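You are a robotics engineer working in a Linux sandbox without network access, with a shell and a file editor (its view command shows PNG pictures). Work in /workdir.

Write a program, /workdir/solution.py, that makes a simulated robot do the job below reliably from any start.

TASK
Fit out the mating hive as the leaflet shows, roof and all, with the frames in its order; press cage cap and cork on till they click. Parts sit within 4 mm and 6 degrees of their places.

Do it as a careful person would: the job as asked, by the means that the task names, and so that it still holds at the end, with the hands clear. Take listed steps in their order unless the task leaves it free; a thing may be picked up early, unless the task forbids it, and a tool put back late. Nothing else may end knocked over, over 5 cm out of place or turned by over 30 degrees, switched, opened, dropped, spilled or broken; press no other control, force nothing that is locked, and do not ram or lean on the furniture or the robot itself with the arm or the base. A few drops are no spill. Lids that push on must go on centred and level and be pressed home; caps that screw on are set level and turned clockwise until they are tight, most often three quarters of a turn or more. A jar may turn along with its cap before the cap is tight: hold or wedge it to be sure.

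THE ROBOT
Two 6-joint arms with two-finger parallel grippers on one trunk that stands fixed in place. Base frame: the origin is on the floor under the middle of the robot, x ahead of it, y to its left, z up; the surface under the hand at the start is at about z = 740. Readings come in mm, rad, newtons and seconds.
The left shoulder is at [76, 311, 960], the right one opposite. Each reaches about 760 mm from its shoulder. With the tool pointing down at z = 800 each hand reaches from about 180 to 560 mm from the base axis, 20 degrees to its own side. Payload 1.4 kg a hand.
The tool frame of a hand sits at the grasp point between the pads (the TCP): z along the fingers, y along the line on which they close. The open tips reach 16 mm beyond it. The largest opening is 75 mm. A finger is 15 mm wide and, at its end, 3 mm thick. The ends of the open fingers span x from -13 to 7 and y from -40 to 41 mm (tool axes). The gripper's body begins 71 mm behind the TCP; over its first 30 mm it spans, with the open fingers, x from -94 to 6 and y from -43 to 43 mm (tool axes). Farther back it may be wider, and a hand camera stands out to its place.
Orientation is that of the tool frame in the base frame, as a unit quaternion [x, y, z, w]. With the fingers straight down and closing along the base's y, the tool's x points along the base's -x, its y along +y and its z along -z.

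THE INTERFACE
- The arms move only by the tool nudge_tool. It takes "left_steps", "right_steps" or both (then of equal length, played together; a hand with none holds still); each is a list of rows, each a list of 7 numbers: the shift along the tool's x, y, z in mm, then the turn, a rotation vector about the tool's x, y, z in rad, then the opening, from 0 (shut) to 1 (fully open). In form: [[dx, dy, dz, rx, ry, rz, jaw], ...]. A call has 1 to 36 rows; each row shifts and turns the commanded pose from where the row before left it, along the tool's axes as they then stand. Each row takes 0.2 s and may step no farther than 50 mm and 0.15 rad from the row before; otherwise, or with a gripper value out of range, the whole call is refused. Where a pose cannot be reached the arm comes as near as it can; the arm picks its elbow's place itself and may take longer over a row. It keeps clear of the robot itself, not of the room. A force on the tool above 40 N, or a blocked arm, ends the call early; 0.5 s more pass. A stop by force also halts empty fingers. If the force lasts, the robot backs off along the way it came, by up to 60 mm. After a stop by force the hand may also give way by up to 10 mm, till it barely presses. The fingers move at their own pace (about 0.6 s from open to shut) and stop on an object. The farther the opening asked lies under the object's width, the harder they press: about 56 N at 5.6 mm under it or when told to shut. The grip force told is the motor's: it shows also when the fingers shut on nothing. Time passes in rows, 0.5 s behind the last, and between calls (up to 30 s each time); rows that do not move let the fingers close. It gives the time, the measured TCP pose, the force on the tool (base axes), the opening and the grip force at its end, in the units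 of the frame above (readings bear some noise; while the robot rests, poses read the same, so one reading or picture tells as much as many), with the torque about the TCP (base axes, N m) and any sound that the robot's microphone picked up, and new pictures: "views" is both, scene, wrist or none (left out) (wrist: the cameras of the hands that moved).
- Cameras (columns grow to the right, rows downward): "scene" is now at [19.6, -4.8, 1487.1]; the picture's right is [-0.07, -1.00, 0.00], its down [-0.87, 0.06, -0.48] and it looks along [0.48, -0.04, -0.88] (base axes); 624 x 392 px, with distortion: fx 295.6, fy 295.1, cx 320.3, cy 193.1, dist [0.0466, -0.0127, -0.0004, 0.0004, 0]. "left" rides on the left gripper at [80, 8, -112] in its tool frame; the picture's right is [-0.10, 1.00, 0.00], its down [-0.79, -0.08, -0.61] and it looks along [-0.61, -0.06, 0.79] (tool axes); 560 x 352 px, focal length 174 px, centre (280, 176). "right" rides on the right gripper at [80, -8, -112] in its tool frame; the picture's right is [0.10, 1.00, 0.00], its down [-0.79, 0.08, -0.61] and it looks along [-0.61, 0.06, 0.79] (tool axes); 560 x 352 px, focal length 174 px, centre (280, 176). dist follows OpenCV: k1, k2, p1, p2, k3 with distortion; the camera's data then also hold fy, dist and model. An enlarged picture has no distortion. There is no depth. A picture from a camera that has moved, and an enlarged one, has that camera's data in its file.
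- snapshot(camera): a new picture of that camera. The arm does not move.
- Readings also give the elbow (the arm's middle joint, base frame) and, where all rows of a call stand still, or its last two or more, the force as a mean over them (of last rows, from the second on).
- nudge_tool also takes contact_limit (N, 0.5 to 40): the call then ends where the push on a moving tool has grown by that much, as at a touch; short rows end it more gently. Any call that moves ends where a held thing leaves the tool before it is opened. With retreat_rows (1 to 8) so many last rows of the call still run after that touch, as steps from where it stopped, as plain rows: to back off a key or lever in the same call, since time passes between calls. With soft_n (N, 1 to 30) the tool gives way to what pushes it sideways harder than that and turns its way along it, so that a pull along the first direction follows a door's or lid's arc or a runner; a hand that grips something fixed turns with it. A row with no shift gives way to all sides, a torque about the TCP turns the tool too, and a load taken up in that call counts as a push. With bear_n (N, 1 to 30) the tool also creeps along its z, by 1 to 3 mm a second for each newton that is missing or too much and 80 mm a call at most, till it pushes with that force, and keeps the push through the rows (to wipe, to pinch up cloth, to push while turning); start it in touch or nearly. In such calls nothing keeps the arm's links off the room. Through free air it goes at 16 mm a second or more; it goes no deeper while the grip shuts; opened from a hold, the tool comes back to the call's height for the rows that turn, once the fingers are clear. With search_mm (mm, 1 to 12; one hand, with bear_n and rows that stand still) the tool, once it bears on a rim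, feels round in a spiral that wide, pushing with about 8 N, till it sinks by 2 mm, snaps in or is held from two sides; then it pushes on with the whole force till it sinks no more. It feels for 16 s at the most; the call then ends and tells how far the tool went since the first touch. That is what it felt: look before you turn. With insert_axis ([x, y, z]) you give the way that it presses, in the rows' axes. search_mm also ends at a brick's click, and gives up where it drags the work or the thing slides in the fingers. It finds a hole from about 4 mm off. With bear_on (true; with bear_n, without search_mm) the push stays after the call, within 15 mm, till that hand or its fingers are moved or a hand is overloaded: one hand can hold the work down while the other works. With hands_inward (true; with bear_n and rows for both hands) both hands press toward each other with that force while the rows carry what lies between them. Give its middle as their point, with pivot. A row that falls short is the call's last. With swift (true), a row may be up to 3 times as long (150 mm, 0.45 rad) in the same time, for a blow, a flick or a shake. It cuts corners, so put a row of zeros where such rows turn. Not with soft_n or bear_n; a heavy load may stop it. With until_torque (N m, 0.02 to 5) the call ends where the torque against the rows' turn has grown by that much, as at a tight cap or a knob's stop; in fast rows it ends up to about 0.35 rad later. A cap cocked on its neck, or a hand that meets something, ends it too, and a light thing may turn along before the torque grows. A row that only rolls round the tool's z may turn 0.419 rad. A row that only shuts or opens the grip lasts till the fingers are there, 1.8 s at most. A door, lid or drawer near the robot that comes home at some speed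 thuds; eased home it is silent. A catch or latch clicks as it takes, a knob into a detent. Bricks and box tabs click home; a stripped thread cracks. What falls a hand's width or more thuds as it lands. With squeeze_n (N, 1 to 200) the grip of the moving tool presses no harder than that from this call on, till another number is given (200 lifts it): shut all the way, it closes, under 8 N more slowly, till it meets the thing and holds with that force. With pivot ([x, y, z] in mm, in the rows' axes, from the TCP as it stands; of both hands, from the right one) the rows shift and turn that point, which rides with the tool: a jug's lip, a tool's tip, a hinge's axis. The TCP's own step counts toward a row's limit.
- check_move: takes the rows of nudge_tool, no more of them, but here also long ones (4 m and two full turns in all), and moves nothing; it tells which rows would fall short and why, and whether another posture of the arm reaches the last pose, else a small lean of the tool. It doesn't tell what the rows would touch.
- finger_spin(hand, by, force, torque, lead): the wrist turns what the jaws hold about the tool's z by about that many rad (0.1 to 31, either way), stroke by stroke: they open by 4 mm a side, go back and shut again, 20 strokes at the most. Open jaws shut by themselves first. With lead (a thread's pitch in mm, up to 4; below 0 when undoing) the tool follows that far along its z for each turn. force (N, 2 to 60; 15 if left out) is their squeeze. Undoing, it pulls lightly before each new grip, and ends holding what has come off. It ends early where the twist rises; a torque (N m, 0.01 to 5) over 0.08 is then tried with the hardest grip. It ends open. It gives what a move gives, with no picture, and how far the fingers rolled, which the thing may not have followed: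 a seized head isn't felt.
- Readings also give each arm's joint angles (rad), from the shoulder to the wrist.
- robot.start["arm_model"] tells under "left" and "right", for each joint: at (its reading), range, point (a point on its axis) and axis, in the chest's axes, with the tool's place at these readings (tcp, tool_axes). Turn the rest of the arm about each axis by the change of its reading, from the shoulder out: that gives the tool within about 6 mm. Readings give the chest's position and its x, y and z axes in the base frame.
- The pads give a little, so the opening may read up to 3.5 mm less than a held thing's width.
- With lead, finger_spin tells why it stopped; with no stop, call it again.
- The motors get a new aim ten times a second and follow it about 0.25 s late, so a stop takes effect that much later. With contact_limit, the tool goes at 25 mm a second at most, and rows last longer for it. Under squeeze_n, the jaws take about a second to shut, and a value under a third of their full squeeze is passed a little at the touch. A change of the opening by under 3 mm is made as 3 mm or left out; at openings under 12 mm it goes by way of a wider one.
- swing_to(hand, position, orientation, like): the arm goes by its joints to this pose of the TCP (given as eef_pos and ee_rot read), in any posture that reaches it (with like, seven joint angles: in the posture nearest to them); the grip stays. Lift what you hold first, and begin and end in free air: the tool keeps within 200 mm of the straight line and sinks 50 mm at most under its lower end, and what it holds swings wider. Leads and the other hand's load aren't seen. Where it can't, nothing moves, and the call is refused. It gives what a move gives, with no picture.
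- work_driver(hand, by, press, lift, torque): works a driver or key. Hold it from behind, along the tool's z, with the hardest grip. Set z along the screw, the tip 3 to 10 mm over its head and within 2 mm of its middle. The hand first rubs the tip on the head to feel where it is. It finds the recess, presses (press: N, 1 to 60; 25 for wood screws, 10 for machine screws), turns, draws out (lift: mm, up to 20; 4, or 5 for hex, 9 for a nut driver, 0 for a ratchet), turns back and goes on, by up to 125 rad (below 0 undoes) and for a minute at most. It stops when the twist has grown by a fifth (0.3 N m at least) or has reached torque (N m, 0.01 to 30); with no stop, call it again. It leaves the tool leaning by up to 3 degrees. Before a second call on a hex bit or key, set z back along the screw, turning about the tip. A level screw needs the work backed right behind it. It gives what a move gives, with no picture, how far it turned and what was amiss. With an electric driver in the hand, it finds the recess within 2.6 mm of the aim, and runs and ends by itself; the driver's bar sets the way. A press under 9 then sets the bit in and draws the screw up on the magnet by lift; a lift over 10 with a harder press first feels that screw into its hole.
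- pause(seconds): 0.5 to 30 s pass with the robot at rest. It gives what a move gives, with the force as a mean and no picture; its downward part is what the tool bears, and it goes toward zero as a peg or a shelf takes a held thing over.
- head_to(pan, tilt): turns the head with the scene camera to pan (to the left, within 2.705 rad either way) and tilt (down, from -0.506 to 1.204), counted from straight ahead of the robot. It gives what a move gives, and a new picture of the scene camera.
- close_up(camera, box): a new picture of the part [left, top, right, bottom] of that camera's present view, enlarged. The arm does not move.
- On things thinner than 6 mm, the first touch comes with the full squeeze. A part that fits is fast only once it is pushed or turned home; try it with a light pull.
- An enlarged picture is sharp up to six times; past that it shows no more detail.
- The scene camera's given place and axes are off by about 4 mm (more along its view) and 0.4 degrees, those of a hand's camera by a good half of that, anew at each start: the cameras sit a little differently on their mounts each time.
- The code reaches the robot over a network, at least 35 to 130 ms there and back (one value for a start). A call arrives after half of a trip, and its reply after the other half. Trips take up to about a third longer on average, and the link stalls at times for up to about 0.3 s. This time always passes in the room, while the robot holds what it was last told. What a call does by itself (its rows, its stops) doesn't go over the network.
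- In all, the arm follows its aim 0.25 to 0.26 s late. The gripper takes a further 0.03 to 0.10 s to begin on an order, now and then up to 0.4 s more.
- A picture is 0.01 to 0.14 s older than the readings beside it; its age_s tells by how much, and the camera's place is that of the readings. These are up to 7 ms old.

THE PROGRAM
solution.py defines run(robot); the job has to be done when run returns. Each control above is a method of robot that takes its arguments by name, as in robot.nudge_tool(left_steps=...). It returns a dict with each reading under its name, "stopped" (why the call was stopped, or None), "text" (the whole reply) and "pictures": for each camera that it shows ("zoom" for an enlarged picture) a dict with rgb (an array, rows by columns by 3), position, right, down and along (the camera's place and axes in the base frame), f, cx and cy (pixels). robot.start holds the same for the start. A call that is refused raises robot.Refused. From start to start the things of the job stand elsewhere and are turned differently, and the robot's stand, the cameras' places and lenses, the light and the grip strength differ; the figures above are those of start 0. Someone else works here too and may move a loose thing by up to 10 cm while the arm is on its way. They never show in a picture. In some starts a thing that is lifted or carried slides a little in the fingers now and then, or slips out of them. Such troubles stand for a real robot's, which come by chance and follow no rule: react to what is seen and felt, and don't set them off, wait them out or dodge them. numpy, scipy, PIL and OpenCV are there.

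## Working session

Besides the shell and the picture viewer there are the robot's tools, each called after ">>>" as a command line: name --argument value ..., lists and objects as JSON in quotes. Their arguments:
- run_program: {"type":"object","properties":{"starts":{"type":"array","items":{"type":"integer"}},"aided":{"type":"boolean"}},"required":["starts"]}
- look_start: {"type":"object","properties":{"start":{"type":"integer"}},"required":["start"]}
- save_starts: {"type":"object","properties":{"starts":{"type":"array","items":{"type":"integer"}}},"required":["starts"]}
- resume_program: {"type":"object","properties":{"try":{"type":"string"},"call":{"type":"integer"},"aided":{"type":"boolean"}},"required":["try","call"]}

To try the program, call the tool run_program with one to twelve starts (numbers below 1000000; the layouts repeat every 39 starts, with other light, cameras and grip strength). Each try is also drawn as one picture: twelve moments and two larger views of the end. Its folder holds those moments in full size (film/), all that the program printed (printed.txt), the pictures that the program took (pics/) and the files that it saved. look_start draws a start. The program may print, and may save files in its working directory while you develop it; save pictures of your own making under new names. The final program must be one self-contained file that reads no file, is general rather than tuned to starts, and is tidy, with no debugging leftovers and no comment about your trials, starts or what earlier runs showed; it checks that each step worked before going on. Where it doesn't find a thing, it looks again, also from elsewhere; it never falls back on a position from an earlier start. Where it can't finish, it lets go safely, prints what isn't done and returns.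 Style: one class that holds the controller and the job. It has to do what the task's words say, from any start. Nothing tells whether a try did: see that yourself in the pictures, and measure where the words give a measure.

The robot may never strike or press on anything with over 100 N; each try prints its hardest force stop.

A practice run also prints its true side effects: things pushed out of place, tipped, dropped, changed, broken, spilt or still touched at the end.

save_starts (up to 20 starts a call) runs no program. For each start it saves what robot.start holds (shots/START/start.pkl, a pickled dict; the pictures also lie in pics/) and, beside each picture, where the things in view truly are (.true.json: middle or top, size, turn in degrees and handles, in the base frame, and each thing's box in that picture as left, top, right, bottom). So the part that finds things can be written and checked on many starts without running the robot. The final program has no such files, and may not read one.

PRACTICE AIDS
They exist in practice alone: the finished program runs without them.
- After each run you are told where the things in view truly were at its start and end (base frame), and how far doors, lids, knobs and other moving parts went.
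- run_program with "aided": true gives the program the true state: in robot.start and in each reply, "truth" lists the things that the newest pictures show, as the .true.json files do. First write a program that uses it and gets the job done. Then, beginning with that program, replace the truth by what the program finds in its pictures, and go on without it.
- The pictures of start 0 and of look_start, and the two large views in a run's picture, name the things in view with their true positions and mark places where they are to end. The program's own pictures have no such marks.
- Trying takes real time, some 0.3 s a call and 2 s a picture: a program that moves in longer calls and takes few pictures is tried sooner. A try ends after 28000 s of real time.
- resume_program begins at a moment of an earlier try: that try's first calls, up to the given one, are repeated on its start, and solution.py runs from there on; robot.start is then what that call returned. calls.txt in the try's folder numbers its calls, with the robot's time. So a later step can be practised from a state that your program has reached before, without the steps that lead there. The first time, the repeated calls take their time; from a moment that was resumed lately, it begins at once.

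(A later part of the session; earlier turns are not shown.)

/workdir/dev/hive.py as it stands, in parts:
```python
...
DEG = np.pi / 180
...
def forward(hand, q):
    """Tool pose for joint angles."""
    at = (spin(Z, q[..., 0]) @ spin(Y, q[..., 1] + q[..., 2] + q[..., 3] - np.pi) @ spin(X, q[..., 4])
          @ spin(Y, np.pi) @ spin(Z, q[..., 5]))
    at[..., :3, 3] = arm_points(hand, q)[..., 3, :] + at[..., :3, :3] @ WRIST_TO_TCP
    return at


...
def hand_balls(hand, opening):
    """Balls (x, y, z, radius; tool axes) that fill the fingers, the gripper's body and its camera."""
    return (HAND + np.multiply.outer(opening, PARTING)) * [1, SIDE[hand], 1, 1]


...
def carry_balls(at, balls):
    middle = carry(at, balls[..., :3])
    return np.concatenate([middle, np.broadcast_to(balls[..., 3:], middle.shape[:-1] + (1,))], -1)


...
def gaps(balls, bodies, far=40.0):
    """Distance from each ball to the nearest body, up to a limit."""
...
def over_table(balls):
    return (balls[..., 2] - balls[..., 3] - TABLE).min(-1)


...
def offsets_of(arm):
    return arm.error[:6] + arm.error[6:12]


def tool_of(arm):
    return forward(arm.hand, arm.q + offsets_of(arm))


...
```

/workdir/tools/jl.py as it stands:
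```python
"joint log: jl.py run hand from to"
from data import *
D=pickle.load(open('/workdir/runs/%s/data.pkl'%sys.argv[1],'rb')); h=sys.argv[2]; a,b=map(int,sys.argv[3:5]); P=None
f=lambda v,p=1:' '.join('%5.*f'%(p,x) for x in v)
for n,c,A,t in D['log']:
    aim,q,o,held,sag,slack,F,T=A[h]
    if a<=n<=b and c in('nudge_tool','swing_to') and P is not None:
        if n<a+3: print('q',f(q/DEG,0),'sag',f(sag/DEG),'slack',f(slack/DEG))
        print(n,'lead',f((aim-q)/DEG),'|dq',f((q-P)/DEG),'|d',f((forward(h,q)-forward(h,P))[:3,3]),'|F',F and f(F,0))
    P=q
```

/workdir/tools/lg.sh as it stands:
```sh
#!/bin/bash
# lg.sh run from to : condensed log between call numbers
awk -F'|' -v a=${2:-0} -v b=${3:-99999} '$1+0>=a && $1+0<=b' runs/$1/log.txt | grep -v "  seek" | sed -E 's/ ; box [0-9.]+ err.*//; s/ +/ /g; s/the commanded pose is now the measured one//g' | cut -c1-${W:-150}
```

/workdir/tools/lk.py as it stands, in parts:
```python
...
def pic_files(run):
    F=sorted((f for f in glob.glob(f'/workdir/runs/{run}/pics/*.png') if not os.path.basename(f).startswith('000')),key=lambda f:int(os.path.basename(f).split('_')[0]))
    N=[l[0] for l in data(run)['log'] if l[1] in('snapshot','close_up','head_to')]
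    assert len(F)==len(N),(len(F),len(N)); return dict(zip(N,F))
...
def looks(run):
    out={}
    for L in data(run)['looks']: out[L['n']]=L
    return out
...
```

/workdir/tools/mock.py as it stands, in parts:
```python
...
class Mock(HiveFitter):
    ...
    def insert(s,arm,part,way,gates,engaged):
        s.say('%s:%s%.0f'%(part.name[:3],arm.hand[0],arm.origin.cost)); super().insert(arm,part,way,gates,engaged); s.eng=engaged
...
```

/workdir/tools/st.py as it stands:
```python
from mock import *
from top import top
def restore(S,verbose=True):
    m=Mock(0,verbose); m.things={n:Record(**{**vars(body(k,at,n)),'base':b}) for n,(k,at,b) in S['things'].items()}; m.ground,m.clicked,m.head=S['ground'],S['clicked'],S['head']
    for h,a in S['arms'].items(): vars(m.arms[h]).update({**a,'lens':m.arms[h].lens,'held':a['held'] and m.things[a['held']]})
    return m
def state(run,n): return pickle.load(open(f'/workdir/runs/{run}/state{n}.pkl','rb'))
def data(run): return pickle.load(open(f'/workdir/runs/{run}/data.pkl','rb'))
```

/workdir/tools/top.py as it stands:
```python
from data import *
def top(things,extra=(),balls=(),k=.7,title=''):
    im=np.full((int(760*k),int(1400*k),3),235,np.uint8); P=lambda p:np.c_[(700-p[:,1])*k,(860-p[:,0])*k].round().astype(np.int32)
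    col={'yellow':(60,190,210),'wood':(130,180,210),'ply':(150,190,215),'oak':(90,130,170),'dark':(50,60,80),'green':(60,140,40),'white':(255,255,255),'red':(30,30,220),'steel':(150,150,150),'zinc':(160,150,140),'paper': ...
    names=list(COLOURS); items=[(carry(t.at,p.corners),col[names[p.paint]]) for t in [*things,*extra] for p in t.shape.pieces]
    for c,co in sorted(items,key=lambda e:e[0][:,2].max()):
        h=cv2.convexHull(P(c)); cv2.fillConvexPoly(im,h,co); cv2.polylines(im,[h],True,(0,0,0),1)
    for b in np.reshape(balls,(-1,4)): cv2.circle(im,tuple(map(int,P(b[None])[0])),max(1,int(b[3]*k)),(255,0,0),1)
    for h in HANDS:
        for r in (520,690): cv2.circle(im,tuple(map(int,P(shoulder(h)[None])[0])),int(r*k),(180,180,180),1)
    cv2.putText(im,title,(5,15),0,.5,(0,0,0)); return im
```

View /tmp/m.png

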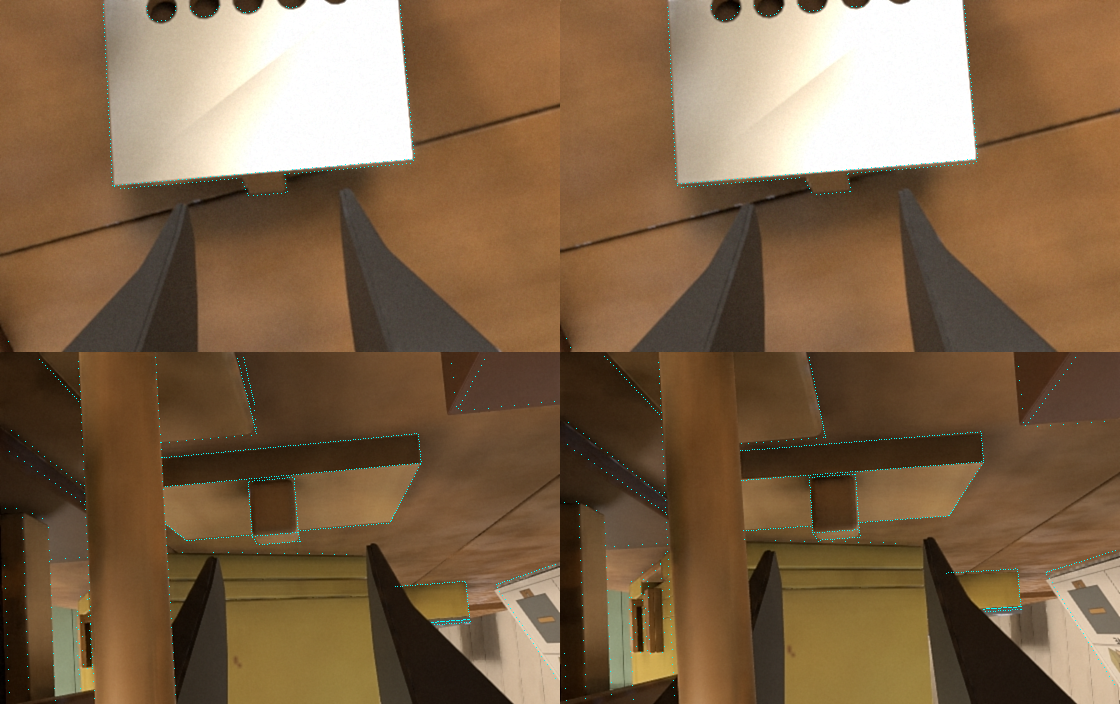

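```bash
cd /workdir/tools; export OMP_NUM_THREADS=1; python3 jl.py 030_start13 left 197 204 2>&1 | cut -c1-200; python3 jl.py 030_start13 left 221 227 | cut -c1-200; echo; python3 jl.py 030_start21 left 163 170 | cut -c1-200;  cat ../src/20_arm.py
```

```text
q    10    64    54    76     5    19 sag   0.0   0.0  -0.1   0.1   0.0   0.0 slack   0.4   1.6   0.8   1.1   0.9   0.9
197 lead  -0.2   1.4   0.7  -0.9   0.9  -0.8 |dq  -0.3   1.6   1.5  -2.4   0.9  -0.3 |d  -2.1   0.0 -18.3 |F    -0     1     3
q    10    63    55    76     4    19 sag   0.0   0.0  -0.1   0.1   0.0   0.0 slack   0.4   1.6   0.8   1.1   0.9   0.9
199 lead  -0.1  -2.0   1.0  -0.4  -0.8  -0.5 |dq   0.0  -0.2   0.6  -0.2  -0.2   0.0 |d  -1.6  -0.8  -0.7 |F     9     1    -1
200 lead  -0.1  -2.8   1.3  -0.2  -0.4  -0.8 |dq   0.0  -0.1   0.1   0.0   0.0  -0.2 |d  -0.3  -0.2   0.5 |F    10     2    -4
201 lead  -0.0  -2.1   1.1   0.0  -0.3  -0.5 |dq   0.0  -1.5   0.6  -0.1   0.0  -0.4 |d   1.7   0.0   8.2 |F    13     3    -1
202 lead  -0.0  -1.3   1.1  -1.1  -0.2   0.8 |dq   0.0   0.0   1.0  -0.5   0.1   0.2 |d  -3.1  -0.3  -3.5 |F     9     1    -1
203 lead  -0.1   1.9   1.6  -2.4   0.7   1.1 |dq   0.1   0.9   1.2  -1.9   0.3   0.5 |d  -1.3   1.9 -11.9 |F     4    -1     6
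204 lead  -0.1   2.0   1.7  -2.7   0.9   1.1 |dq   0.0  -0.1  -0.1   0.3  -0.1   0.0 |d  -0.3  -0.4   1.1 |F     2     1     3
q    11    64    55    77     4    19 sag   0.0   0.1  -0.1   0.2   0.0  -0.0 slack   0.4   1.5   0.8   0.9   0.9   0.9
221 lead  -0.2  -1.6   0.2   0.1  -0.4   0.4 |dq   0.0  -0.3   1.1  -0.3  -0.5   0.1 |d  -3.1  -2.1  -1.6 |F    11     2    -2
q    11    63    55    77     4    19 sag   0.0   0.1  -0.1   0.2   0.0  -0.0 slack   0.4   1.5   0.8   0.9   0.9   0.9
222 lead  -0.1  -2.0   0.1   0.1   0.7  -0.8 |dq   0.0  -0.3   0.0   0.0   0.3  -0.2 |d   0.6   1.0   2.0 |F    10     1    -2
q    11    63    54    77     4    19 sag   0.0   0.1  -0.1   0.2   0.0  -0.0 slack   0.4   1.5   0.8   0.9   0.9   0.9
223 lead  -0.1  -2.4   0.1   0.1   0.4  -0.9 |dq   0.0   0.0  -0.1   0.0   0.0   0.0 |d   0.6   0.1   0.3 |F     8     2    -4
224 lead  -0.1  -2.1   0.0   0.1   0.4  -1.0 |dq   0.1  -0.6   0.0   0.0  -0.1  -0.3 |d   1.6   0.6   4.2 |F     6     1    -4
225 lead  -0.4   2.0   1.3  -2.0   0.9   0.7 |dq  -0.2   0.1   3.1  -2.8   0.9   0.8 |d  -4.8   0.7 -13.0 |F     2     0     8
226 lead   0.2   3.0   2.7  -4.3  -0.9   0.4 |dq   0.3  -0.3   0.6  -0.6  -0.1   0.0 |d  -0.7   2.0  -0.7 |F    11     0    13
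227 lead   0.3   3.0   3.0  -4.8  -1.0   0.5 |dq  -0.1   0.0  -0.2   0.5   0.1  -0.1 |d  -0.4  -0.6   1.4 |F     5     0     2

q     5    70    42    72   -47    99 sag  -0.0  -0.1   0.1  -0.1   0.0  -0.1 slack   0.4   1.8   1.0   1.0   0.9   0.9
164 lead  -0.5  -0.8  -0.3   1.0  -0.4   0.7 |dq  -0.5   0.1  -0.2   0.2   0.0   0.2 |d  -0.0  -4.1   0.5 |F     6     2    -1
q     5    70    42    73   -47    99 sag  -0.0  -0.1   0.1  -0.1   0.0  -0.1 slack   0.4   1.8   1.0   1.0   0.9   0.9
165 lead  -0.3  -0.5  -0.3   0.6   0.9   0.2 |dq   0.0   0.0   0.1   0.9   0.1   0.2 |d  -3.9  -0.1  -0.4 |F     3    -0    -2
166 lead   0.2  -0.4  -0.3   0.1  -0.8   0.4 |dq   0.3   0.0   0.1   0.3  -0.1   1.6 |d  -0.1   2.1  -0.2 |F    -7    -2    -1
167 lead   0.1  -0.4  -0.1  -0.3  -1.2  -0.8 |dq   0.0   0.1   0.0  -1.2   0.0  -1.1 |d   3.4   0.4  -1.3 |F    10     2    -0
168 lead  -0.7  -1.3  -0.3  -0.0  -1.3  -0.6 |dq  -1.3  -1.4   5.4  -5.7  -0.1  -3.0 |d  -2.6 -11.8 -11.6 |F    15     4    -2
169 lead  -1.6   2.4   0.8  -1.6  -1.4  -0.1 |dq  -0.2  -0.3   1.3  -2.0   0.0  -2.2 |d   0.6  -1.4  -3.1 |F    -1     5     7
170 lead  -1.8   2.7   0.8  -1.7  -1.4  -0.0 |dq   0.2  -0.2   0.0   0.1   0.0  -0.1 |d   0.4   1.6   2.0 |F    -1    -0     1
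# ---------------------------------------------------------------- the arms

SIDE = {"left": 1, "right": -1}
OTHER = {"left": "right", "right": "left"}
UPPER_ARM, FOREARM, WRIST_LINK, ELBOW_CRANK = 264.0, 252.25, 74.0, 0.24
WRIST_TO_TCP = np.array([44, 0, 166.3])
JOINT_LOW = np.array([-2.5, -1.536, 0.035, -1.536, -1.536, -2.059])
JOINT_HIGH = np.array([2.5, 2.059, 3.054, 1.536, 1.536, 2.059])
FULL_OPENING = 75.0


def shoulder(hand):
    return np.array([60, 300 * SIDE[hand], 960.0])


def arm_points(hand, q):
    """Shoulder, elbow and the two wrist joints for joint angles (yaw, shoulder, elbow, pitch, lean, roll)."""
    upper = np.pi / 2 - q[..., 1]
    slopes = np.stack([0 * upper, upper, upper + ELBOW_CRANK - q[..., 2], upper - q[..., 2] - q[..., 3]], -1)
    lengths = np.array([20, UPPER_ARM, FOREARM, WRIST_LINK])
    out, up = np.cumsum(lengths * np.cos(slopes), -1), np.cumsum(lengths * np.sin(slopes), -1)
    return shoulder(hand) + np.stack([out * np.cos(q[..., :1]), out * np.sin(q[..., :1]), up], -1)


def forward(hand, q):
    """Tool pose for joint angles."""
    at = (spin(Z, q[..., 0]) @ spin(Y, q[..., 1] + q[..., 2] + q[..., 3] - np.pi) @ spin(X, q[..., 4])
          @ spin(Y, np.pi) @ spin(Z, q[..., 5]))
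    at[..., :3, 3] = arm_points(hand, q)[..., 3, :] + at[..., :3, :3] @ WRIST_TO_TCP
    return at


def solve(hand, at):
    """Joint angles for a tool pose, and the room (rad) they leave to the nearest limit; below 0 if out of reach."""
    axes = at[..., :3, :3]
    wrist = at[..., :3, 3] - axes @ WRIST_TO_TCP - shoulder(hand)
    yaw = np.arctan2(wrist[..., 1], wrist[..., 0])
    cos, sin = np.cos(yaw)[..., None], np.sin(yaw)[..., None]
    ahead, aside = cos * axes[..., 0, :] + sin * axes[..., 1, :], cos * axes[..., 1, :] - sin * axes[..., 0, :]
    slope = np.arctan2(axes[..., 2, 2], ahead[..., 2])
    out = np.hypot(wrist[..., 0], wrist[..., 1]) - 20 - WRIST_LINK * np.cos(slope)
    up = wrist[..., 2] - WRIST_LINK * np.sin(slope)
    stretch = (out ** 2 + up ** 2 - UPPER_ARM ** 2 - FOREARM ** 2) / (2 * UPPER_ARM * FOREARM)
    bend = np.arccos(stretch.clip(-1, 1))
    upper = np.arctan2(up, out) + np.arctan2(FOREARM * np.sin(bend), UPPER_ARM + FOREARM * np.cos(bend))
    q = np.stack([yaw, np.pi / 2 - upper, bend + ELBOW_CRANK, wrap(upper - bend - ELBOW_CRANK - slope),
                  np.arcsin(aside[..., 2].clip(-1, 1)), np.arctan2(aside[..., 0], aside[..., 1])], -1)
    return q, np.minimum(np.minimum(q - JOINT_LOW, JOINT_HIGH - q).min(-1), 1.2 * (1 - stretch))


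def joint_twists(hand, q):
    """The twist (base axes, as columns) that each joint gives the tool."""
    at, (base, elbow, pitch, wrist) = forward(hand, q), arm_points(hand, q)
    aside = np.array([-np.sin(q[0]), np.cos(q[0]), 0])
    axes = np.array([Z, aside, aside, aside, np.cross(aside, unit(pitch - wrist)), at[:3, 2]])
    return np.c_[np.cross([shoulder(hand), base, elbow, pitch, wrist, wrist], axes), axes].T


FINGER = [(x, z, radius) for z, radius, xs in (
    (14.5, 1.5, (4.5, 0, -4.5)), (7, 2, (4, -4, -13)), (-1, 2.7, (3.5, -5, -14, -22)), (-10, 4.2, (2, -9, -20, -30)),
    (-21, 6.8, (0, -13, -26, -39)), (-33, 9.5, (-3, -20, -37, -54)), (-48, 12, (-5, -24, -44, -64, -84))) for x in xs]
HAND = np.array([(x, side * radius, z, radius) for x, z, radius in FINGER for side in (1, -1)]
                + [(x, y, -69, 14) for x in (-6, -31, -57, -82) for y in (-30, 0, 30)]
                + [(-44, 0, z, 32) for z in (-100, -135, -166)] + [(x, 0, -117, 9) for x in (0, 20, 40, 60)]
                + [(-82, 0, -92, 16), (81, 8, -116, 18)], float)
PARTING = np.outer(np.r_[[0.5, -0.5] * len(FINGER), np.zeros(len(HAND) - 2 * len(FINGER))], [0, 1, 0, 0])


def hand_balls(hand, opening):
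    """Balls (x, y, z, radius; tool axes) that fill the fingers, the gripper's body and its camera."""
    return (HAND + np.multiply.outer(opening, PARTING)) * [1, SIDE[hand], 1, 1]


def arm_balls(hand, q):
    """Balls (base frame) that fill the links from the shoulder to the wrist, and the motor that stands out there."""
    points = arm_points(hand, q)
    aside = np.stack([-np.sin(q[..., 0]), np.cos(q[..., 0]), 0 * q[..., 0]], -1)
    motor = points[..., 3, :] + 68 * np.cross(aside, unit(points[..., 2, :] - points[..., 3, :]))
    points = np.concatenate([points, motor[..., None, :]], -2)
    along = [(0, 0.3, 42), (0, 0.55, 42), (0, 0.8, 42), (0, 1, 48), (1, 0.2, 45), (1, 0.4, 42), (1, 0.6, 40),
             (1, 0.8, 38), (1, 1, 42), (2, 0.6, 38), (3, 0.5, 36), (3, 1, 38)]
    link, share, radius = (np.array(column) for column in zip(*along))
    middle = points[..., link, :] + share[:, None] * (points[..., link + 1, :] - points[..., link, :])
    return np.concatenate([middle, np.broadcast_to(radius[:, None], middle.shape[:-1] + (1,))], -1)


def carry_balls(at, balls):
    middle = carry(at, balls[..., :3])
    return np.concatenate([middle, np.broadcast_to(balls[..., 3:], middle.shape[:-1] + (1,))], -1)
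```

```bash
cd /workdir/tools; export OMP_NUM_THREADS=1; python3 lk.py 1.0 030_start13:196,217; cat > /tmp/d1.py <<'E'
import sys; sys.path.insert(0,'/workdir/tools')
from st import *
import lk
run='030_start13'; L=lk.looks(run); D=data(run)
for n in (196,198,217,220,240,243):
    S=L[n]['post']; m=restore(S); a=m.arms['left']; g=m.things['guard']
    print(n,'tool',tool_of(a)[:3,3],'z',tool_of(a)[:3,2],'x',tool_of(a)[:3,0],'err',a.error[:6]/DEG,a.error[6:12]/DEG,a.error[12:15],a.error[15:]/DEG)
    if n in (198,220):
        for k,c,A,t in D['log']:
            if n<k<n+7:
                T=forward('left',A['left'][1]+offsets_of(a)); b=carry_balls(T,hand_balls('left',38))
                print('   ',k,c,T[:3,3],'table %.1f guard %.1f'%(over_table(b),gaps(b,[g]).min()),A['left'][6],A['left'][7])
E
python3 /tmp/d1.py
```

```text
196 tool [458.11 401.34 811.99] z [-0.21  0.03 -0.98] x [-0.96  0.18  0.21] err [-0.28 -1.26  1.87 -2.86  0.21  1.01] [-0.    0.   -0.    0.    0.18  0.  ] [ 0.54  1.46 -2.82] [-0.4   0.14  0.09]
198 tool [457.68 403.34 791.77] z [-0.21  0.04 -0.98] x [-0.96  0.19  0.21] err [-0.2  -1.5   2.01 -2.98  0.04  1.28] [ 0.26  0.15  0.21 -0.78 -0.19  0.79] [ 0.45 -0.3  -2.23] [-0.39  0.19  0.13]
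    199 nudge_tool [456.05 402.54 791.04] table 34.3 guard 8.6 [8.9, 1.3, -1.4] [0.04, 0.02, -0.08]
    200 nudge_tool [455.78 402.36 791.51] table 34.8 guard 8.7 [10.3, 1.8, -3.5] [0.06, -0.03, -0.11]
    201 nudge_tool [457.5  402.39 799.87] table 43.2 guard 16.4 [12.6, 3.4, -1.4] [0.04, -0.01, -0.1]
    202 nudge_tool [454.34 402.09 796.28] table 39.6 guard 11.8 [9.2, 1.4, -0.7] [0.0, 0.07, 0.08]
    203 nudge_tool [452.96 404.04 784.46] table 27.8 guard 2.5 [3.9, -0.6, 6.4] [-0.05, 0.07, 0.13]
    204 swing_to [452.67 403.65 785.53] table 28.9 guard 2.8 [1.8, 0.6, 3.2] [0.03, -0.14, -0.02]
217 tool [457.41 404.23 813.56] z [-0.21  0.03 -0.98] x [-0.96  0.17  0.21] err [-0.19 -1.42  2.07 -3.12  0.04  1.3 ] [ 0.    0.    0.   -0.16 -0.07  0.  ] [ 0.47  0.02 -2.12] [-0.4   0.19  0.13]
220 tool [457.94 406.21 792.48] z [-0.21  0.03 -0.98] x [-0.96  0.18  0.21] err [-0.12 -1.5   2.15 -3.25 -0.05  1.51] [ 0.39  0.13  0.11 -0.55 -0.22  0.59] [ 0.49 -0.73 -1.84] [-0.4   0.22  0.15]
    221 nudge_tool [454.7 404.1 790.8] table 33.8 guard 7.3 [11.2, 1.9, -1.7] [0.1, 0.05, 0.0]
    222 nudge_tool [455.34 405.11 792.9 ] table 36.0 guard 9.2 [10.4, 0.9, -1.6] [-0.14, 0.0, -0.07]
    223 nudge_tool [455.92 405.23 793.21] table 36.4 guard 9.8 [7.6, 2.3, -3.6] [-0.03, -0.02, -0.05]
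    224 nudge_tool [457.5  405.83 797.45] table 40.7 guard 14.0 [6.2, 1.0, -3.7] [-0.06, -0.01, -0.09]
    225 nudge_tool [452.5  406.45 784.43] table 27.8 guard 2.0 [2.0, 0.1, 7.5] [-0.07, 0.04, 0.13]
    226 nudge_tool [451.72 408.44 783.75] table 27.1 guard 0.7 [11.1, 0.4, 13.2] [-0.04, 0.04, 0.09]
240 tool [455.53 403.5  813.03] z [-0.22  0.03 -0.98] x [-0.96  0.17  0.22] err [-0.11 -1.43  2.19 -3.35 -0.06  1.52] [ 0.    0.    0.   -0.07 -0.07  0.  ] [ 0.5  -0.55 -1.76] [-0.4   0.22  0.15]
243 tool [457.08 407.16 791.14] z [-0.21  0.03 -0.98] x [-0.96  0.18  0.21] err [-0.03 -1.47  2.25 -3.51 -0.15  1.68] [ 0.45  0.08  0.06 -0.4  -0.26  0.45] [ 0.52 -0.96 -1.57] [-0.4   0.23  0.16]
```

View /tmp/m.png

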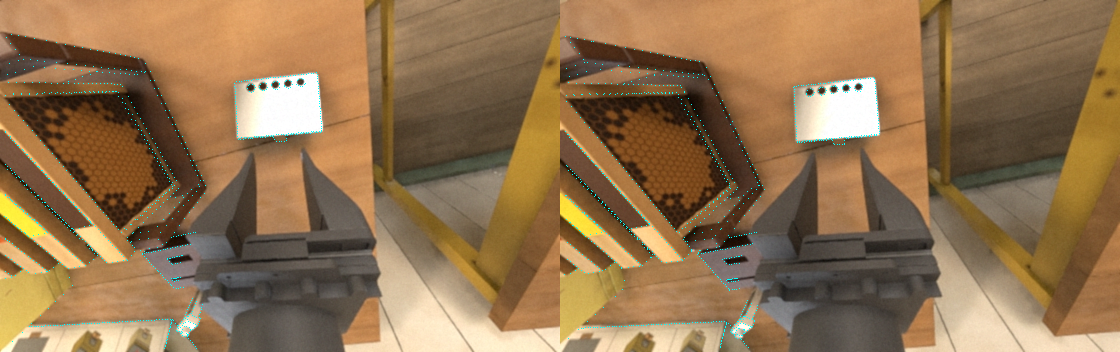

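```bash
cd /workdir; W=140 tools/lg.sh 030_start21 1235 1310 | grep -v settle; grep seek runs/030_start21/log.txt | tail -22 | cut -c1-150 | head -12; W=140 tools/lg.sh 030_start21 1120 1165 | grep -v settle; cd tools; python3 lk.py 1.0 030_start21:1271,1128
```

```text
1236|1679 look l [0.8 1.1 5.1] 0.69 cage 0.62 err[3.2 3.9 0.5]
1238|1681 look l [0.8 -0.8 0.1] 0.72 cage 0.61 err[2.3 3.2 0.5]
1242|1686 opening 17.0
1243|1688 show
1246|1694 look l [-2.3 2.4 1.5] grip[-1 -2 -2 0 -2 3] 0.60 st0.58 cage 0.59 rel[-0.9 0.4 0.1] tilt 46/46 TRUE[-16.6 -62.3 226] y145 ; crown 
1249|1698 look l [-0.3 1.4 -3.8] grip[-1 0 0 0 0 -2] 0.60 st0.25 cage 0.58 rel[0.7 -0.5 4] tilt 1/1 TRUE[-25.9 -35.2 174] y-178 ; crown 0.60
1253|1702 look l [-2.9 -2 -2] grip[0 1 0 0 0 0] 0.57 st0.18 cage 0.60 rel[0 -0.1 1.7] tilt 1/0 TRUE[-24.3 -37.8 144] y-180 ; crown 0.53 rel[
1257|1704 look l [-0.1 0 0] grip[0 0 0 0 0 0] 0.58 st0.19 cage 0.63 rel[-0.4 -0.4 1.9] tilt 1/1 TRUE[-25.7 -37.4 145] y-180 ; crown 0.53 rel
1263|1712 feed -1.9 [0.2 -0.7 -1.9 0.3 0.4 -0.1] [-4 1 1]
1268|1716 look l [-1.2 3.7 -0.6] 0.55 cage 0.65 rel[0.6 -0.5 0] TRUE[-27.1 -37.1 85] y177
1268|1716 RESULT cage True [-0.1 0.4 0] [0 0 -2.9]
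1268|1716 PINCH cork right cost 4.1 open [62 51] tool [1 -3 31] z [-1 -2 -10] at [466 -564 752]
1271|1727 look r [-4.1 -1.8 -2.2] 0.24 cork 0.24 err[5.8 7.6 0]
1272|1727 refind cork 0.07 [0 0 0 0 0 0] err[5.8 7.6 0]
1272|1727 opening 61.7
1272|1727 TROUBLE the cork is gone
1277|1737 SURVEY
1286|1743 look r [-3.4 -6.8 4.3] 0.53 
1289|1756 look r [1.6 0.3 2.8] 0.39 
1292|1774 look r [-2 -2.6 0] 0.52 
1295|1790 look r [-0.6 -0.5 0.3] 0.57 
1298|1802 look r [-0.2 -1.3 1.4] 0.48 
1301|1815 look r [0.3 -3 2.1] 0.50 
1304|1832 look r [-0.4 -1.3 1.1] 0.46 
1307|1844 look r [-1.6 -3.1 -0.9] 0.43 
1310|1856 look r [0.6 1.1 1.6] 0.40 
1455|2340   seek ?cork 0.16 err[-3.7 1.9 1.9] tilt 0/10
1458|2351   seek ?cork 0.25 err[-4 0.7 0]
1461|2365   seek ?cork 0.12 err[-1.2 -1.8 4.6] tilt 0/54
1464|2377   seek ?cork 0.18 err[-4.5 0.7 0]
1479|2397   seek ?cork 0.57 err[-4.3 0.8 0]
1482|2403   seek ?cork 0.17 err[-4.8 0.9 0]
1485|2415   seek ?cork 0.19 err[-4.7 1.5 0.6] tilt 0/8
1488|2432   seek ?cork 0.16 err[-1.2 -1.6 1.1] tilt 0/176
1491|2447   seek ?cork 0.12 err[-0.8 -1.5 4.6] tilt 0/54
1494|2458   seek ?cork 0.18 err[-3.1 0.1 0]
1497|2469   seek ?cork 0.14 err[-2.6 0.2 0]
1500|2487   seek ?cork 0.15 err[-5.2 0.9 0]
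1120|1448 feed 2.7 [1.9 -0.1 2.8 -0.1 -0.1 0.1] [-1 2 2]
1121|1449 press [-1.6 -0.4 -1.9 0.1 0.3 0] [-4 4 5] 
1126|1453 look l [-0.6 0.8 -1.3] 0.65 feede 0.78 rel[0.3 -0.3 -0.5] TRUE[74.9 0.9 37.5] y0
1126|1453 RESULT feeder True [0.2 0.9 0] [0 0 0.1]
1126|1453 PINCH float left cost 9.3 open [37 20] tool [-2 -3 83] z [3 5 -8] at [557 321 782]
1128|1458 look l [3.7 -5.4 7.1] 0.42 float 0.26 err[-2 25.3 0]
1129|1458 refind float 0.11 [0 0 0 0 0 0] err[-2 25.3 0]
1129|1458 opening 37.9
1129|1458 TROUBLE the float is gone
1134|1469 SURVEY
1143|1478 look l [0.2 2.7 4.3] 0.69 
1146|1493 look l [-0.3 3.6 -2.6] 0.58 
1149|1528 look l [2 -3.9 5.5] 0.68 
1152|1562 look l [-1.5 1.6 -1.3] 0.63 
1153|1562 PINCH float left cost 12.6 open [37 20] tool [-2 4 82] z [4 -6 -7] at [559 291 782]
1155|1579 look l [0 -0.1 -0.4] 0.63 float 0.60 err[-0.4 5.6 0]
1158|1582 look l [0.5 -1 0.8] 0.43 float 0.55 err[-0.8 5 0]
1163|1588 opening 10.6
1164|1590 show
```

```bash
cd /workdir; grep seek runs/030_start21/log.txt | awk -F'|' '$1+0>1272 && $1+0<1400' | cut -c1-90 | head -24; cd tools; python3 - <<'E'
import lk,cv2,numpy as np
F=lk.pic_files('030_start21')
ims=[cv2.imread(F[n]) for n in (1271,1272,1283,1287,1290,1293) if n in F]
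print([n for n in F if 1270<n<1295])
ims=[cv2.resize(i,(560,352)) for i in ims]
cv2.imwrite('/tmp/m.png',np.vstack([np.hstack(ims[:3]),np.hstack(ims[3:6])]))
E
```

```text
1284|1737   seek ?cork 0.57 err[-4.3 0.8 0]
1287|1743   seek ?cork 0.18 err[-3.8 0.9 0]
1290|1756   seek ?cork 0.20 err[-4.6 1.5 0]
1293|1774   seek ?cork 0.17 err[-4.6 2.1 0]
1296|1790   seek ?cork 0.19 err[-2.8 0.4 -0.6] tilt 0/9
1299|1802   seek ?cork 0.16 err[-3.6 0.7 0]
1302|1815   seek ?cork 0.18 err[-4.5 2.1 2.8] tilt 0/16
1305|1832   seek ?cork 0.16 err[-3.9 0.7 0]
1308|1844   seek ?cork 0.10 err[-4.1 1 0]
1323|1864   seek ?cork 0.57 err[-4.3 0.8 0]
1326|1870   seek ?cork 0.11 err[-3.7 0.6 0]
1329|1881   seek ?cork 0.13 err[-1.4 1.7 2.8] tilt 0/16
1332|1896   seek ?cork 0.10 err[0.4 -1.9 5] tilt 0/56
1335|1911   seek ?cork 0.18 err[-4.3 1.3 0]
1338|1923   seek ?cork 0.10 err[-3.7 0.7 0]
1341|1935   seek ?cork 0.13 err[-5.8 2 2.8] tilt 0/16
1344|1950   seek ?cork 0.18 err[-6.7 3.3 3.1] tilt 0/8
1347|1962   seek ?cork 0.12 err[-2.9 0.4 0]
1362|1983   seek ?cork 0.57 err[-4.3 0.8 0]
1365|1989   seek ?cork 0.16 err[-3.3 0.5 0]
1368|2002   seek ?cork 0.21 err[-4.6 2.4 2.8] tilt 0/16
1371|2022   seek ?cork 0.14 err[-2.6 0.1 2.8] tilt 0/16
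1374|2039   seek ?cork 0.10 err[-5.4 1.5 0]
1377|2051   seek ?cork 0.13 err[-3.9 1.1 0]
[1271, 1272, 1278, 1279, 1280, 1281, 1282, 1283, 1284, 1286, 1287, 1289, 1290, 1292, 1293]
```

View /tmp/m.png

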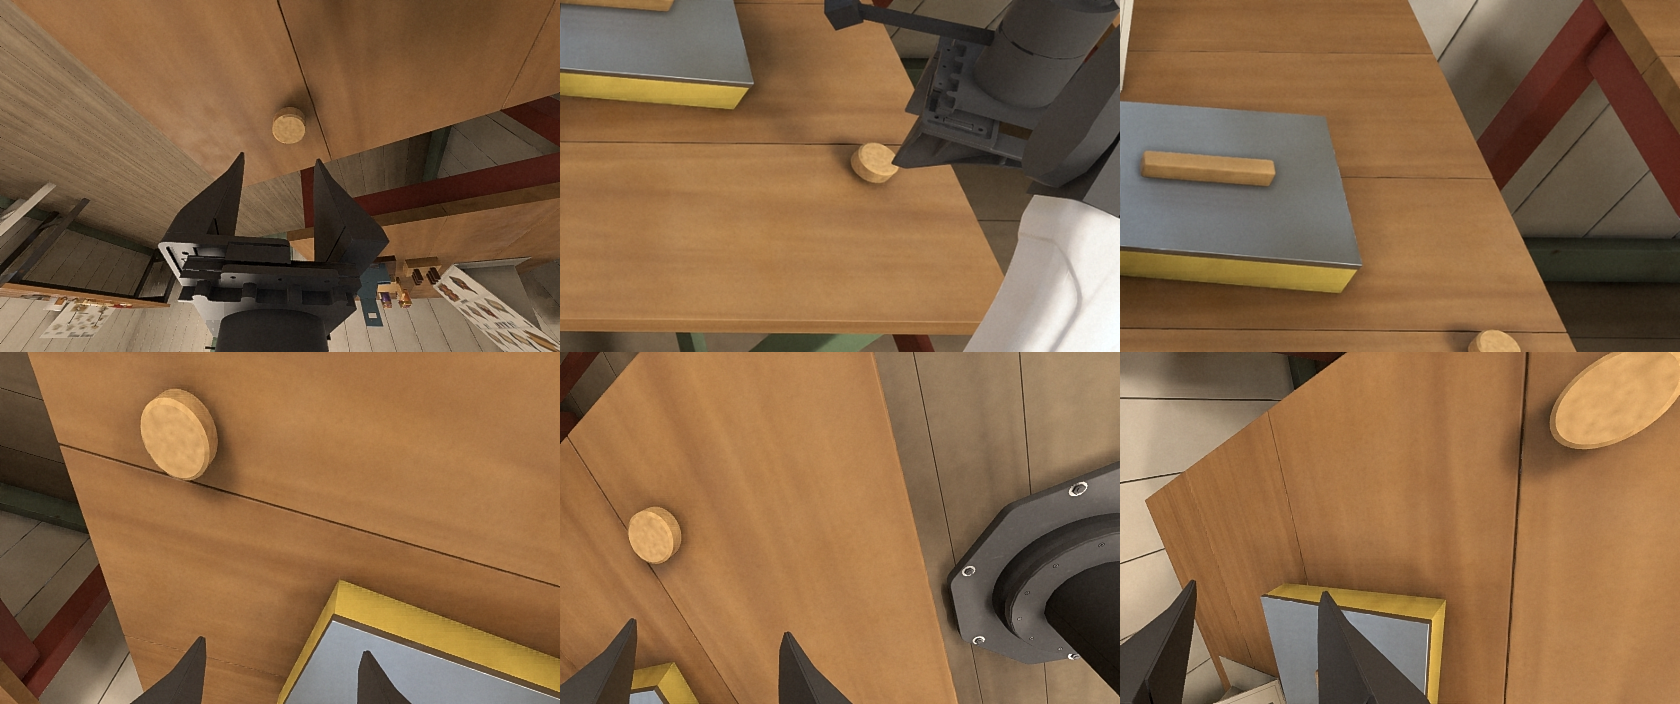

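```bash
cd /workdir; sed -n '/^def outline/,$p' src/40_fit.py; cd tools; python3 lk.py 2.0 030_start21:1271,1128
```

```text
def outline(view, bodies, wanted, points_each=220):
    """Points on those edges of the wanted bodies that should show, with what lies to both sides of each."""
    eye, points, tangents, owners = view.at[:3, 3], [], [], []
    for number, thing in enumerate(bodies):
        if not among(thing, wanted):
            continue
        edges = thing.shape.edges
        facing = np.einsum("ek,efk->ef", carry(inverse(thing.at), eye) - edges[:, 0], edges[:, 2:]) > 0
        sharp = (edges[:, 2] * edges[:, 3]).sum(1) < 0.7
        ends = carry(thing.at, edges[(facing.sum(1) == 1) | (facing.all(1) & sharp), :2])
        lengths = np.linalg.norm(np.diff(project(view, ends)[0], axis=1)[:, 0], axis=1).clip(0, 900)
        step = np.clip(lengths.sum() / points_each / 2, 2.5, 14)
        marks, bounds = np.arange(step / 2, lengths.sum(), step), np.cumsum(lengths)
        edge = np.searchsorted(bounds, marks)
        tangent = ends[edge, 1] - ends[edge, 0]
        points.append(ends[edge, 1] - tangent * ((bounds[edge] - marks) / lengths[edge])[:, None])
        tangents.append(tangent)
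        owners.append(np.full(len(edge), number))
    keep = in_sight(view, np.concatenate(points)) & ~in_the_dark(np.concatenate(points), bodies)
    points, tangents, owners = (np.concatenate(rows)[keep] for rows in (points, tangents, owners))
    across = unit(np.cross(points - eye, tangents))
    rays = unit(np.r_[points - 0.06 * across, points + 0.06 * across] - eye)
    far, who, paint, normal = (v.reshape(2, len(points), *v.shape[1:]) for v in cast(eye, rays, bodies))
    keep = ((np.abs(far.min(0) - np.linalg.norm(points - eye, axis=1)) < 1) & (who == owners).any(0)
            & (((normal[0] * normal[1]).sum(1) < 0.85) | (paint[0] != paint[1]) | (np.abs(far[0] - far[1]) > 2)))
    points, across = points[keep], across[keep]
    pixels, depth = project(view, points)
    flat = across @ view.at[:3, :2]
    push = across * (view.f / depth / np.linalg.norm(flat, axis=1))[:, None]
    return Record(points=points, tangents=unit(tangents[keep]), owner=owners[keep], pixels=pixels, across=unit(flat),
                  scale=view.f / depth, slopes=np.c_[push, np.cross(points, push)], paint=paint[:, keep],
                  normal=normal[:, keep], outward=np.diff(1.0 * (who != owners), axis=0)[0, keep])


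def edge_weight(marks, before, after, strength):
    """How much a step in tone looks like the edge that the outline expects there."""
    wanted, spreads = tone_of(marks.paint, marks.normal)[:, :, None], PAINT_SPREADS[marks.paint][:, :, None]
    step, seen = wanted[1] - wanted[0], (after - before) * [1, 3, 3]
    misfit = np.log1p((((np.array([before, after]) - wanted) / (spreads + 0.15 * np.abs(step))) ** 2).mean(-1)).sum(0)
    step = step * [1, 3, 3]
    alike = (seen * step).sum(-1) / (np.linalg.norm(seen, axis=-1) + 0.03) / (np.linalg.norm(step, axis=-1) + 0.15)
    return 1 / (1 + np.exp(4.1 - 8 * strength / (strength + 0.1) + 0.8 * misfit - 1.3 * alike))


def crossings(view, marks, reach):
    """For each outline point the likeliest edges across it within reach: offsets (px) and weights."""
    offsets = np.arange(-reach - 4, reach + 5)
    line = marks.pixels[:, None] + offsets[:, None] * marks.across[:, None]
    aside = marks.across[:, None, ::-1] * [-1.5, 1.5]
    colour = sum(sample(view.image, line + k * aside) for k in (-1, 0, 1)) / 3
    rise = (colour[:, 2:] - colour[:, :-2]) / (cv2.blur(colour, (5, 1))[:, 1:-1] + 8)
    strength = np.linalg.norm(rise @ TONES.T * [1, 1.5, 1.5], axis=2)
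    left, middle, right = strength[:, 2:-4], strength[:, 3:-3], strength[:, 4:-2]
    tone = tones(colour) - view.table
    weight = edge_weight(marks, tone[:, 2:-6], tone[:, 6:-2], middle) * ((middle >= left) & (middle > right))
    best = np.argsort(-weight, axis=1)[:, :3 + reach // 10]
    places = offsets[4:-4] + (0.5 * (left - right) / np.minimum(left - 2 * middle + right, -1e-6)).clip(-1, 1)
    return np.take_along_axis(places, best, 1), np.take_along_axis(weight, best, 1)


def agree(slopes, places, weights, blur, worth, start, guesses):
    """Refines guesses for the unknowns till the outline lies on edges; gives the best and its covariance."""
    def pull(values, width):
        return weights * np.exp(-0.5 * ((places - (values @ slopes.T)[..., None]) / width[:, None]) ** 2)

    def merit(values, width):
        return np.log(0.1 + pull(values, width).sum(-1)) @ worth - 0.5 * ((start + values) ** 2).sum(-1)

    spread = np.sqrt(np.mean(((guesses - guesses[0]) @ slopes.T) ** 2))
    wide = np.clip(spread / 4, 2, 7)
    values = guesses[np.argsort(-merit(guesses, np.hypot(blur, wide)))[:12]]
    values[-1] = guesses[0]
    for extra in wide * np.array([1, 0.85, 0.7, 0.55, 0.4, 0.3, 0.2, 0.1, 0, 0, 0]):
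        width = np.hypot(blur, extra)
        pulls = pull(values, width)
        share = worth / width ** 2 / (0.1 + pulls.sum(-1))
        stiffness = (slopes.T * (share * pulls.sum(-1))[:, None]) @ slopes + np.eye(len(start))
        values = np.linalg.solve(stiffness, (share * (pulls * places).sum(-1) @ slopes - start)[..., None])[..., 0]
    best = merit(values, blur).argmax()
    return values[best], np.linalg.inv(stiffness[best]), pull(values[best], 1.5 * blur).max(-1)


def fit(views, bodies, wanted, play, stages=(0, 1, 2)):
    """Moves bodies and cameras till the wanted bodies' outlines lie on the edges in the views.

    play lists what may move together, and by which twists (one standard deviation each); later stages search
    more narrowly. Each body may also look a little fatter or thinner than its shape. Gives the amounts of the
    twists, their covariance, and for each wanted body's name how well it is borne out (0 to 1) and by how many points.
    """
    numbers = [number for number, thing in enumerate(bodies) if among(thing, wanted)]
    count = sum(twists.shape[1] for _, twists in play) + len(numbers)
    movers, column = {}, 0
    for members, twists in play:
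        for member in members:
            moves = movers.setdefault(id(member), (member, member.at, np.zeros((6, count))))[2]
            moves[:, column:column + twists.shape[1]] = twists
        column += twists.shape[1]

    def moves_of(member):
        return movers[id(member)][2] if id(member) in movers else np.zeros((6, count))

    body_moves = np.array([moves_of(thing) for thing in bodies])
    amounts, covariance, dice = np.zeros(count), np.eye(count), np.random.default_rng(0)
    owners = support = np.zeros(0)
    for stage in stages if wanted else ():
        rows = []
        for view in views:
            marks = outline(view, bodies, wanted, 220 if stage else 110)
            if len(marks.points):
                slopes = np.einsum("nt,ntk->nk", marks.slopes, body_moves[marks.owner] - moves_of(view))
                slopes[:, column:] = (SWELLING * marks.outward * marks.scale)[:, None] * np.equal.outer(marks.owner, numbers)
                spread = np.percentile(np.linalg.norm(slopes, axis=1), 90)
                rows.append((view, marks, slopes, np.clip(2.2 * spread / 4 ** stage, 6, 70)))
        if not rows:
            break
        reach = int(max(row[3] for row in rows))
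        places, weights = (np.concatenate(column) for column in zip(*[crossings(v, m, reach) for v, m, _, _ in rows]))
        slopes, owners = np.concatenate([row[2] for row in rows]), np.concatenate([row[1].owner for row in rows])
        places -= slopes[:, column:] @ amounts[column:, None]
        blur = np.hypot(0.7, 0.4 * np.concatenate([row[1].scale for row in rows]))
        guesses = dice.normal(size=((700, 60, 12)[stage], count)) / 4 ** stage
        guesses[0] = 0
        step, covariance, support = agree(slopes.astype(np.float32), places.astype(np.float32), weights, blur,
                                          np.full(len(blur), 0.25), amounts, guesses.astype(np.float32))
        amounts = amounts + step
        for member, start, moves in movers.values():
            member.at = motion(moves @ amounts) @ start
    borne = {bodies[n].name: (support[owners == n].sum() / max((owners == n).sum(), 1), int((owners == n).sum())) for n in numbers}
    return Record(amounts=amounts, covariance=covariance, borne=borne)


def support(result, *things):
    """How well a fit bears some things out, or all of them."""
    shares, counts = np.reshape([result.borne[thing.name] for thing in things] or list(result.borne.values()), (-1, 2)).T
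    return shares @ counts / (counts.sum() + 8)


def around(at, reach):
    return at[:3, 3] + reach * np.r_[np.eye(3), -np.eye(3)]


def box_around(view, points, least, most):
    """The part of a view to enlarge, within limits, so that it shows some points."""
    pixels = project(view, points)[0].clip(0, view.size)
    half = view.size / 2 * np.clip((1.15 * np.ptp(pixels, axis=0) / view.size).max(), 1 / most, 1 / least)
    middle = ((pixels.min(0) + pixels.max(0)) / 2).clip(half, view.size - half)
    return np.r_[middle - half, middle + half].round().astype(int).tolist()


def stitch(pictures):
    """One picture from enlarged parts of the same view."""
    f = np.mean([p["f"] for p in pictures])
    low = np.min([-f / p["f"] * np.array([p["cx"], p["cy"]]) for p in pictures], axis=0)
    high = np.max([f / p["f"] * (np.array(p["rgb"].shape[1::-1]) - [p["cx"], p["cy"]]) for p in pictures], axis=0)
    size = tuple(int(v) for v in high - low)
    total, weights = np.zeros((*size[::-1], 3), np.float32), np.full((*size[::-1], 1), 1e-9, np.float32)
    for p in pictures:
        k = f / p["f"]
        warp = np.array([[k, 0, k * (0.5 - p["cx"]) - low[0] - 0.5], [0, k, k * (0.5 - p["cy"]) - low[1] - 0.5]])
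        weight = cv2.warpAffine(np.ones(p["rgb"].shape[:2], np.float32), warp, size, borderValue=1e-6)[..., None]
        total += weight * cv2.warpAffine(p["rgb"], warp, size, flags=cv2.INTER_CUBIC, borderMode=cv2.BORDER_REPLICATE)
        weights += weight
    return {**pictures[0], "rgb": total / weights, "f": f, "cx": -low[0], "cy": -low[1]}
```

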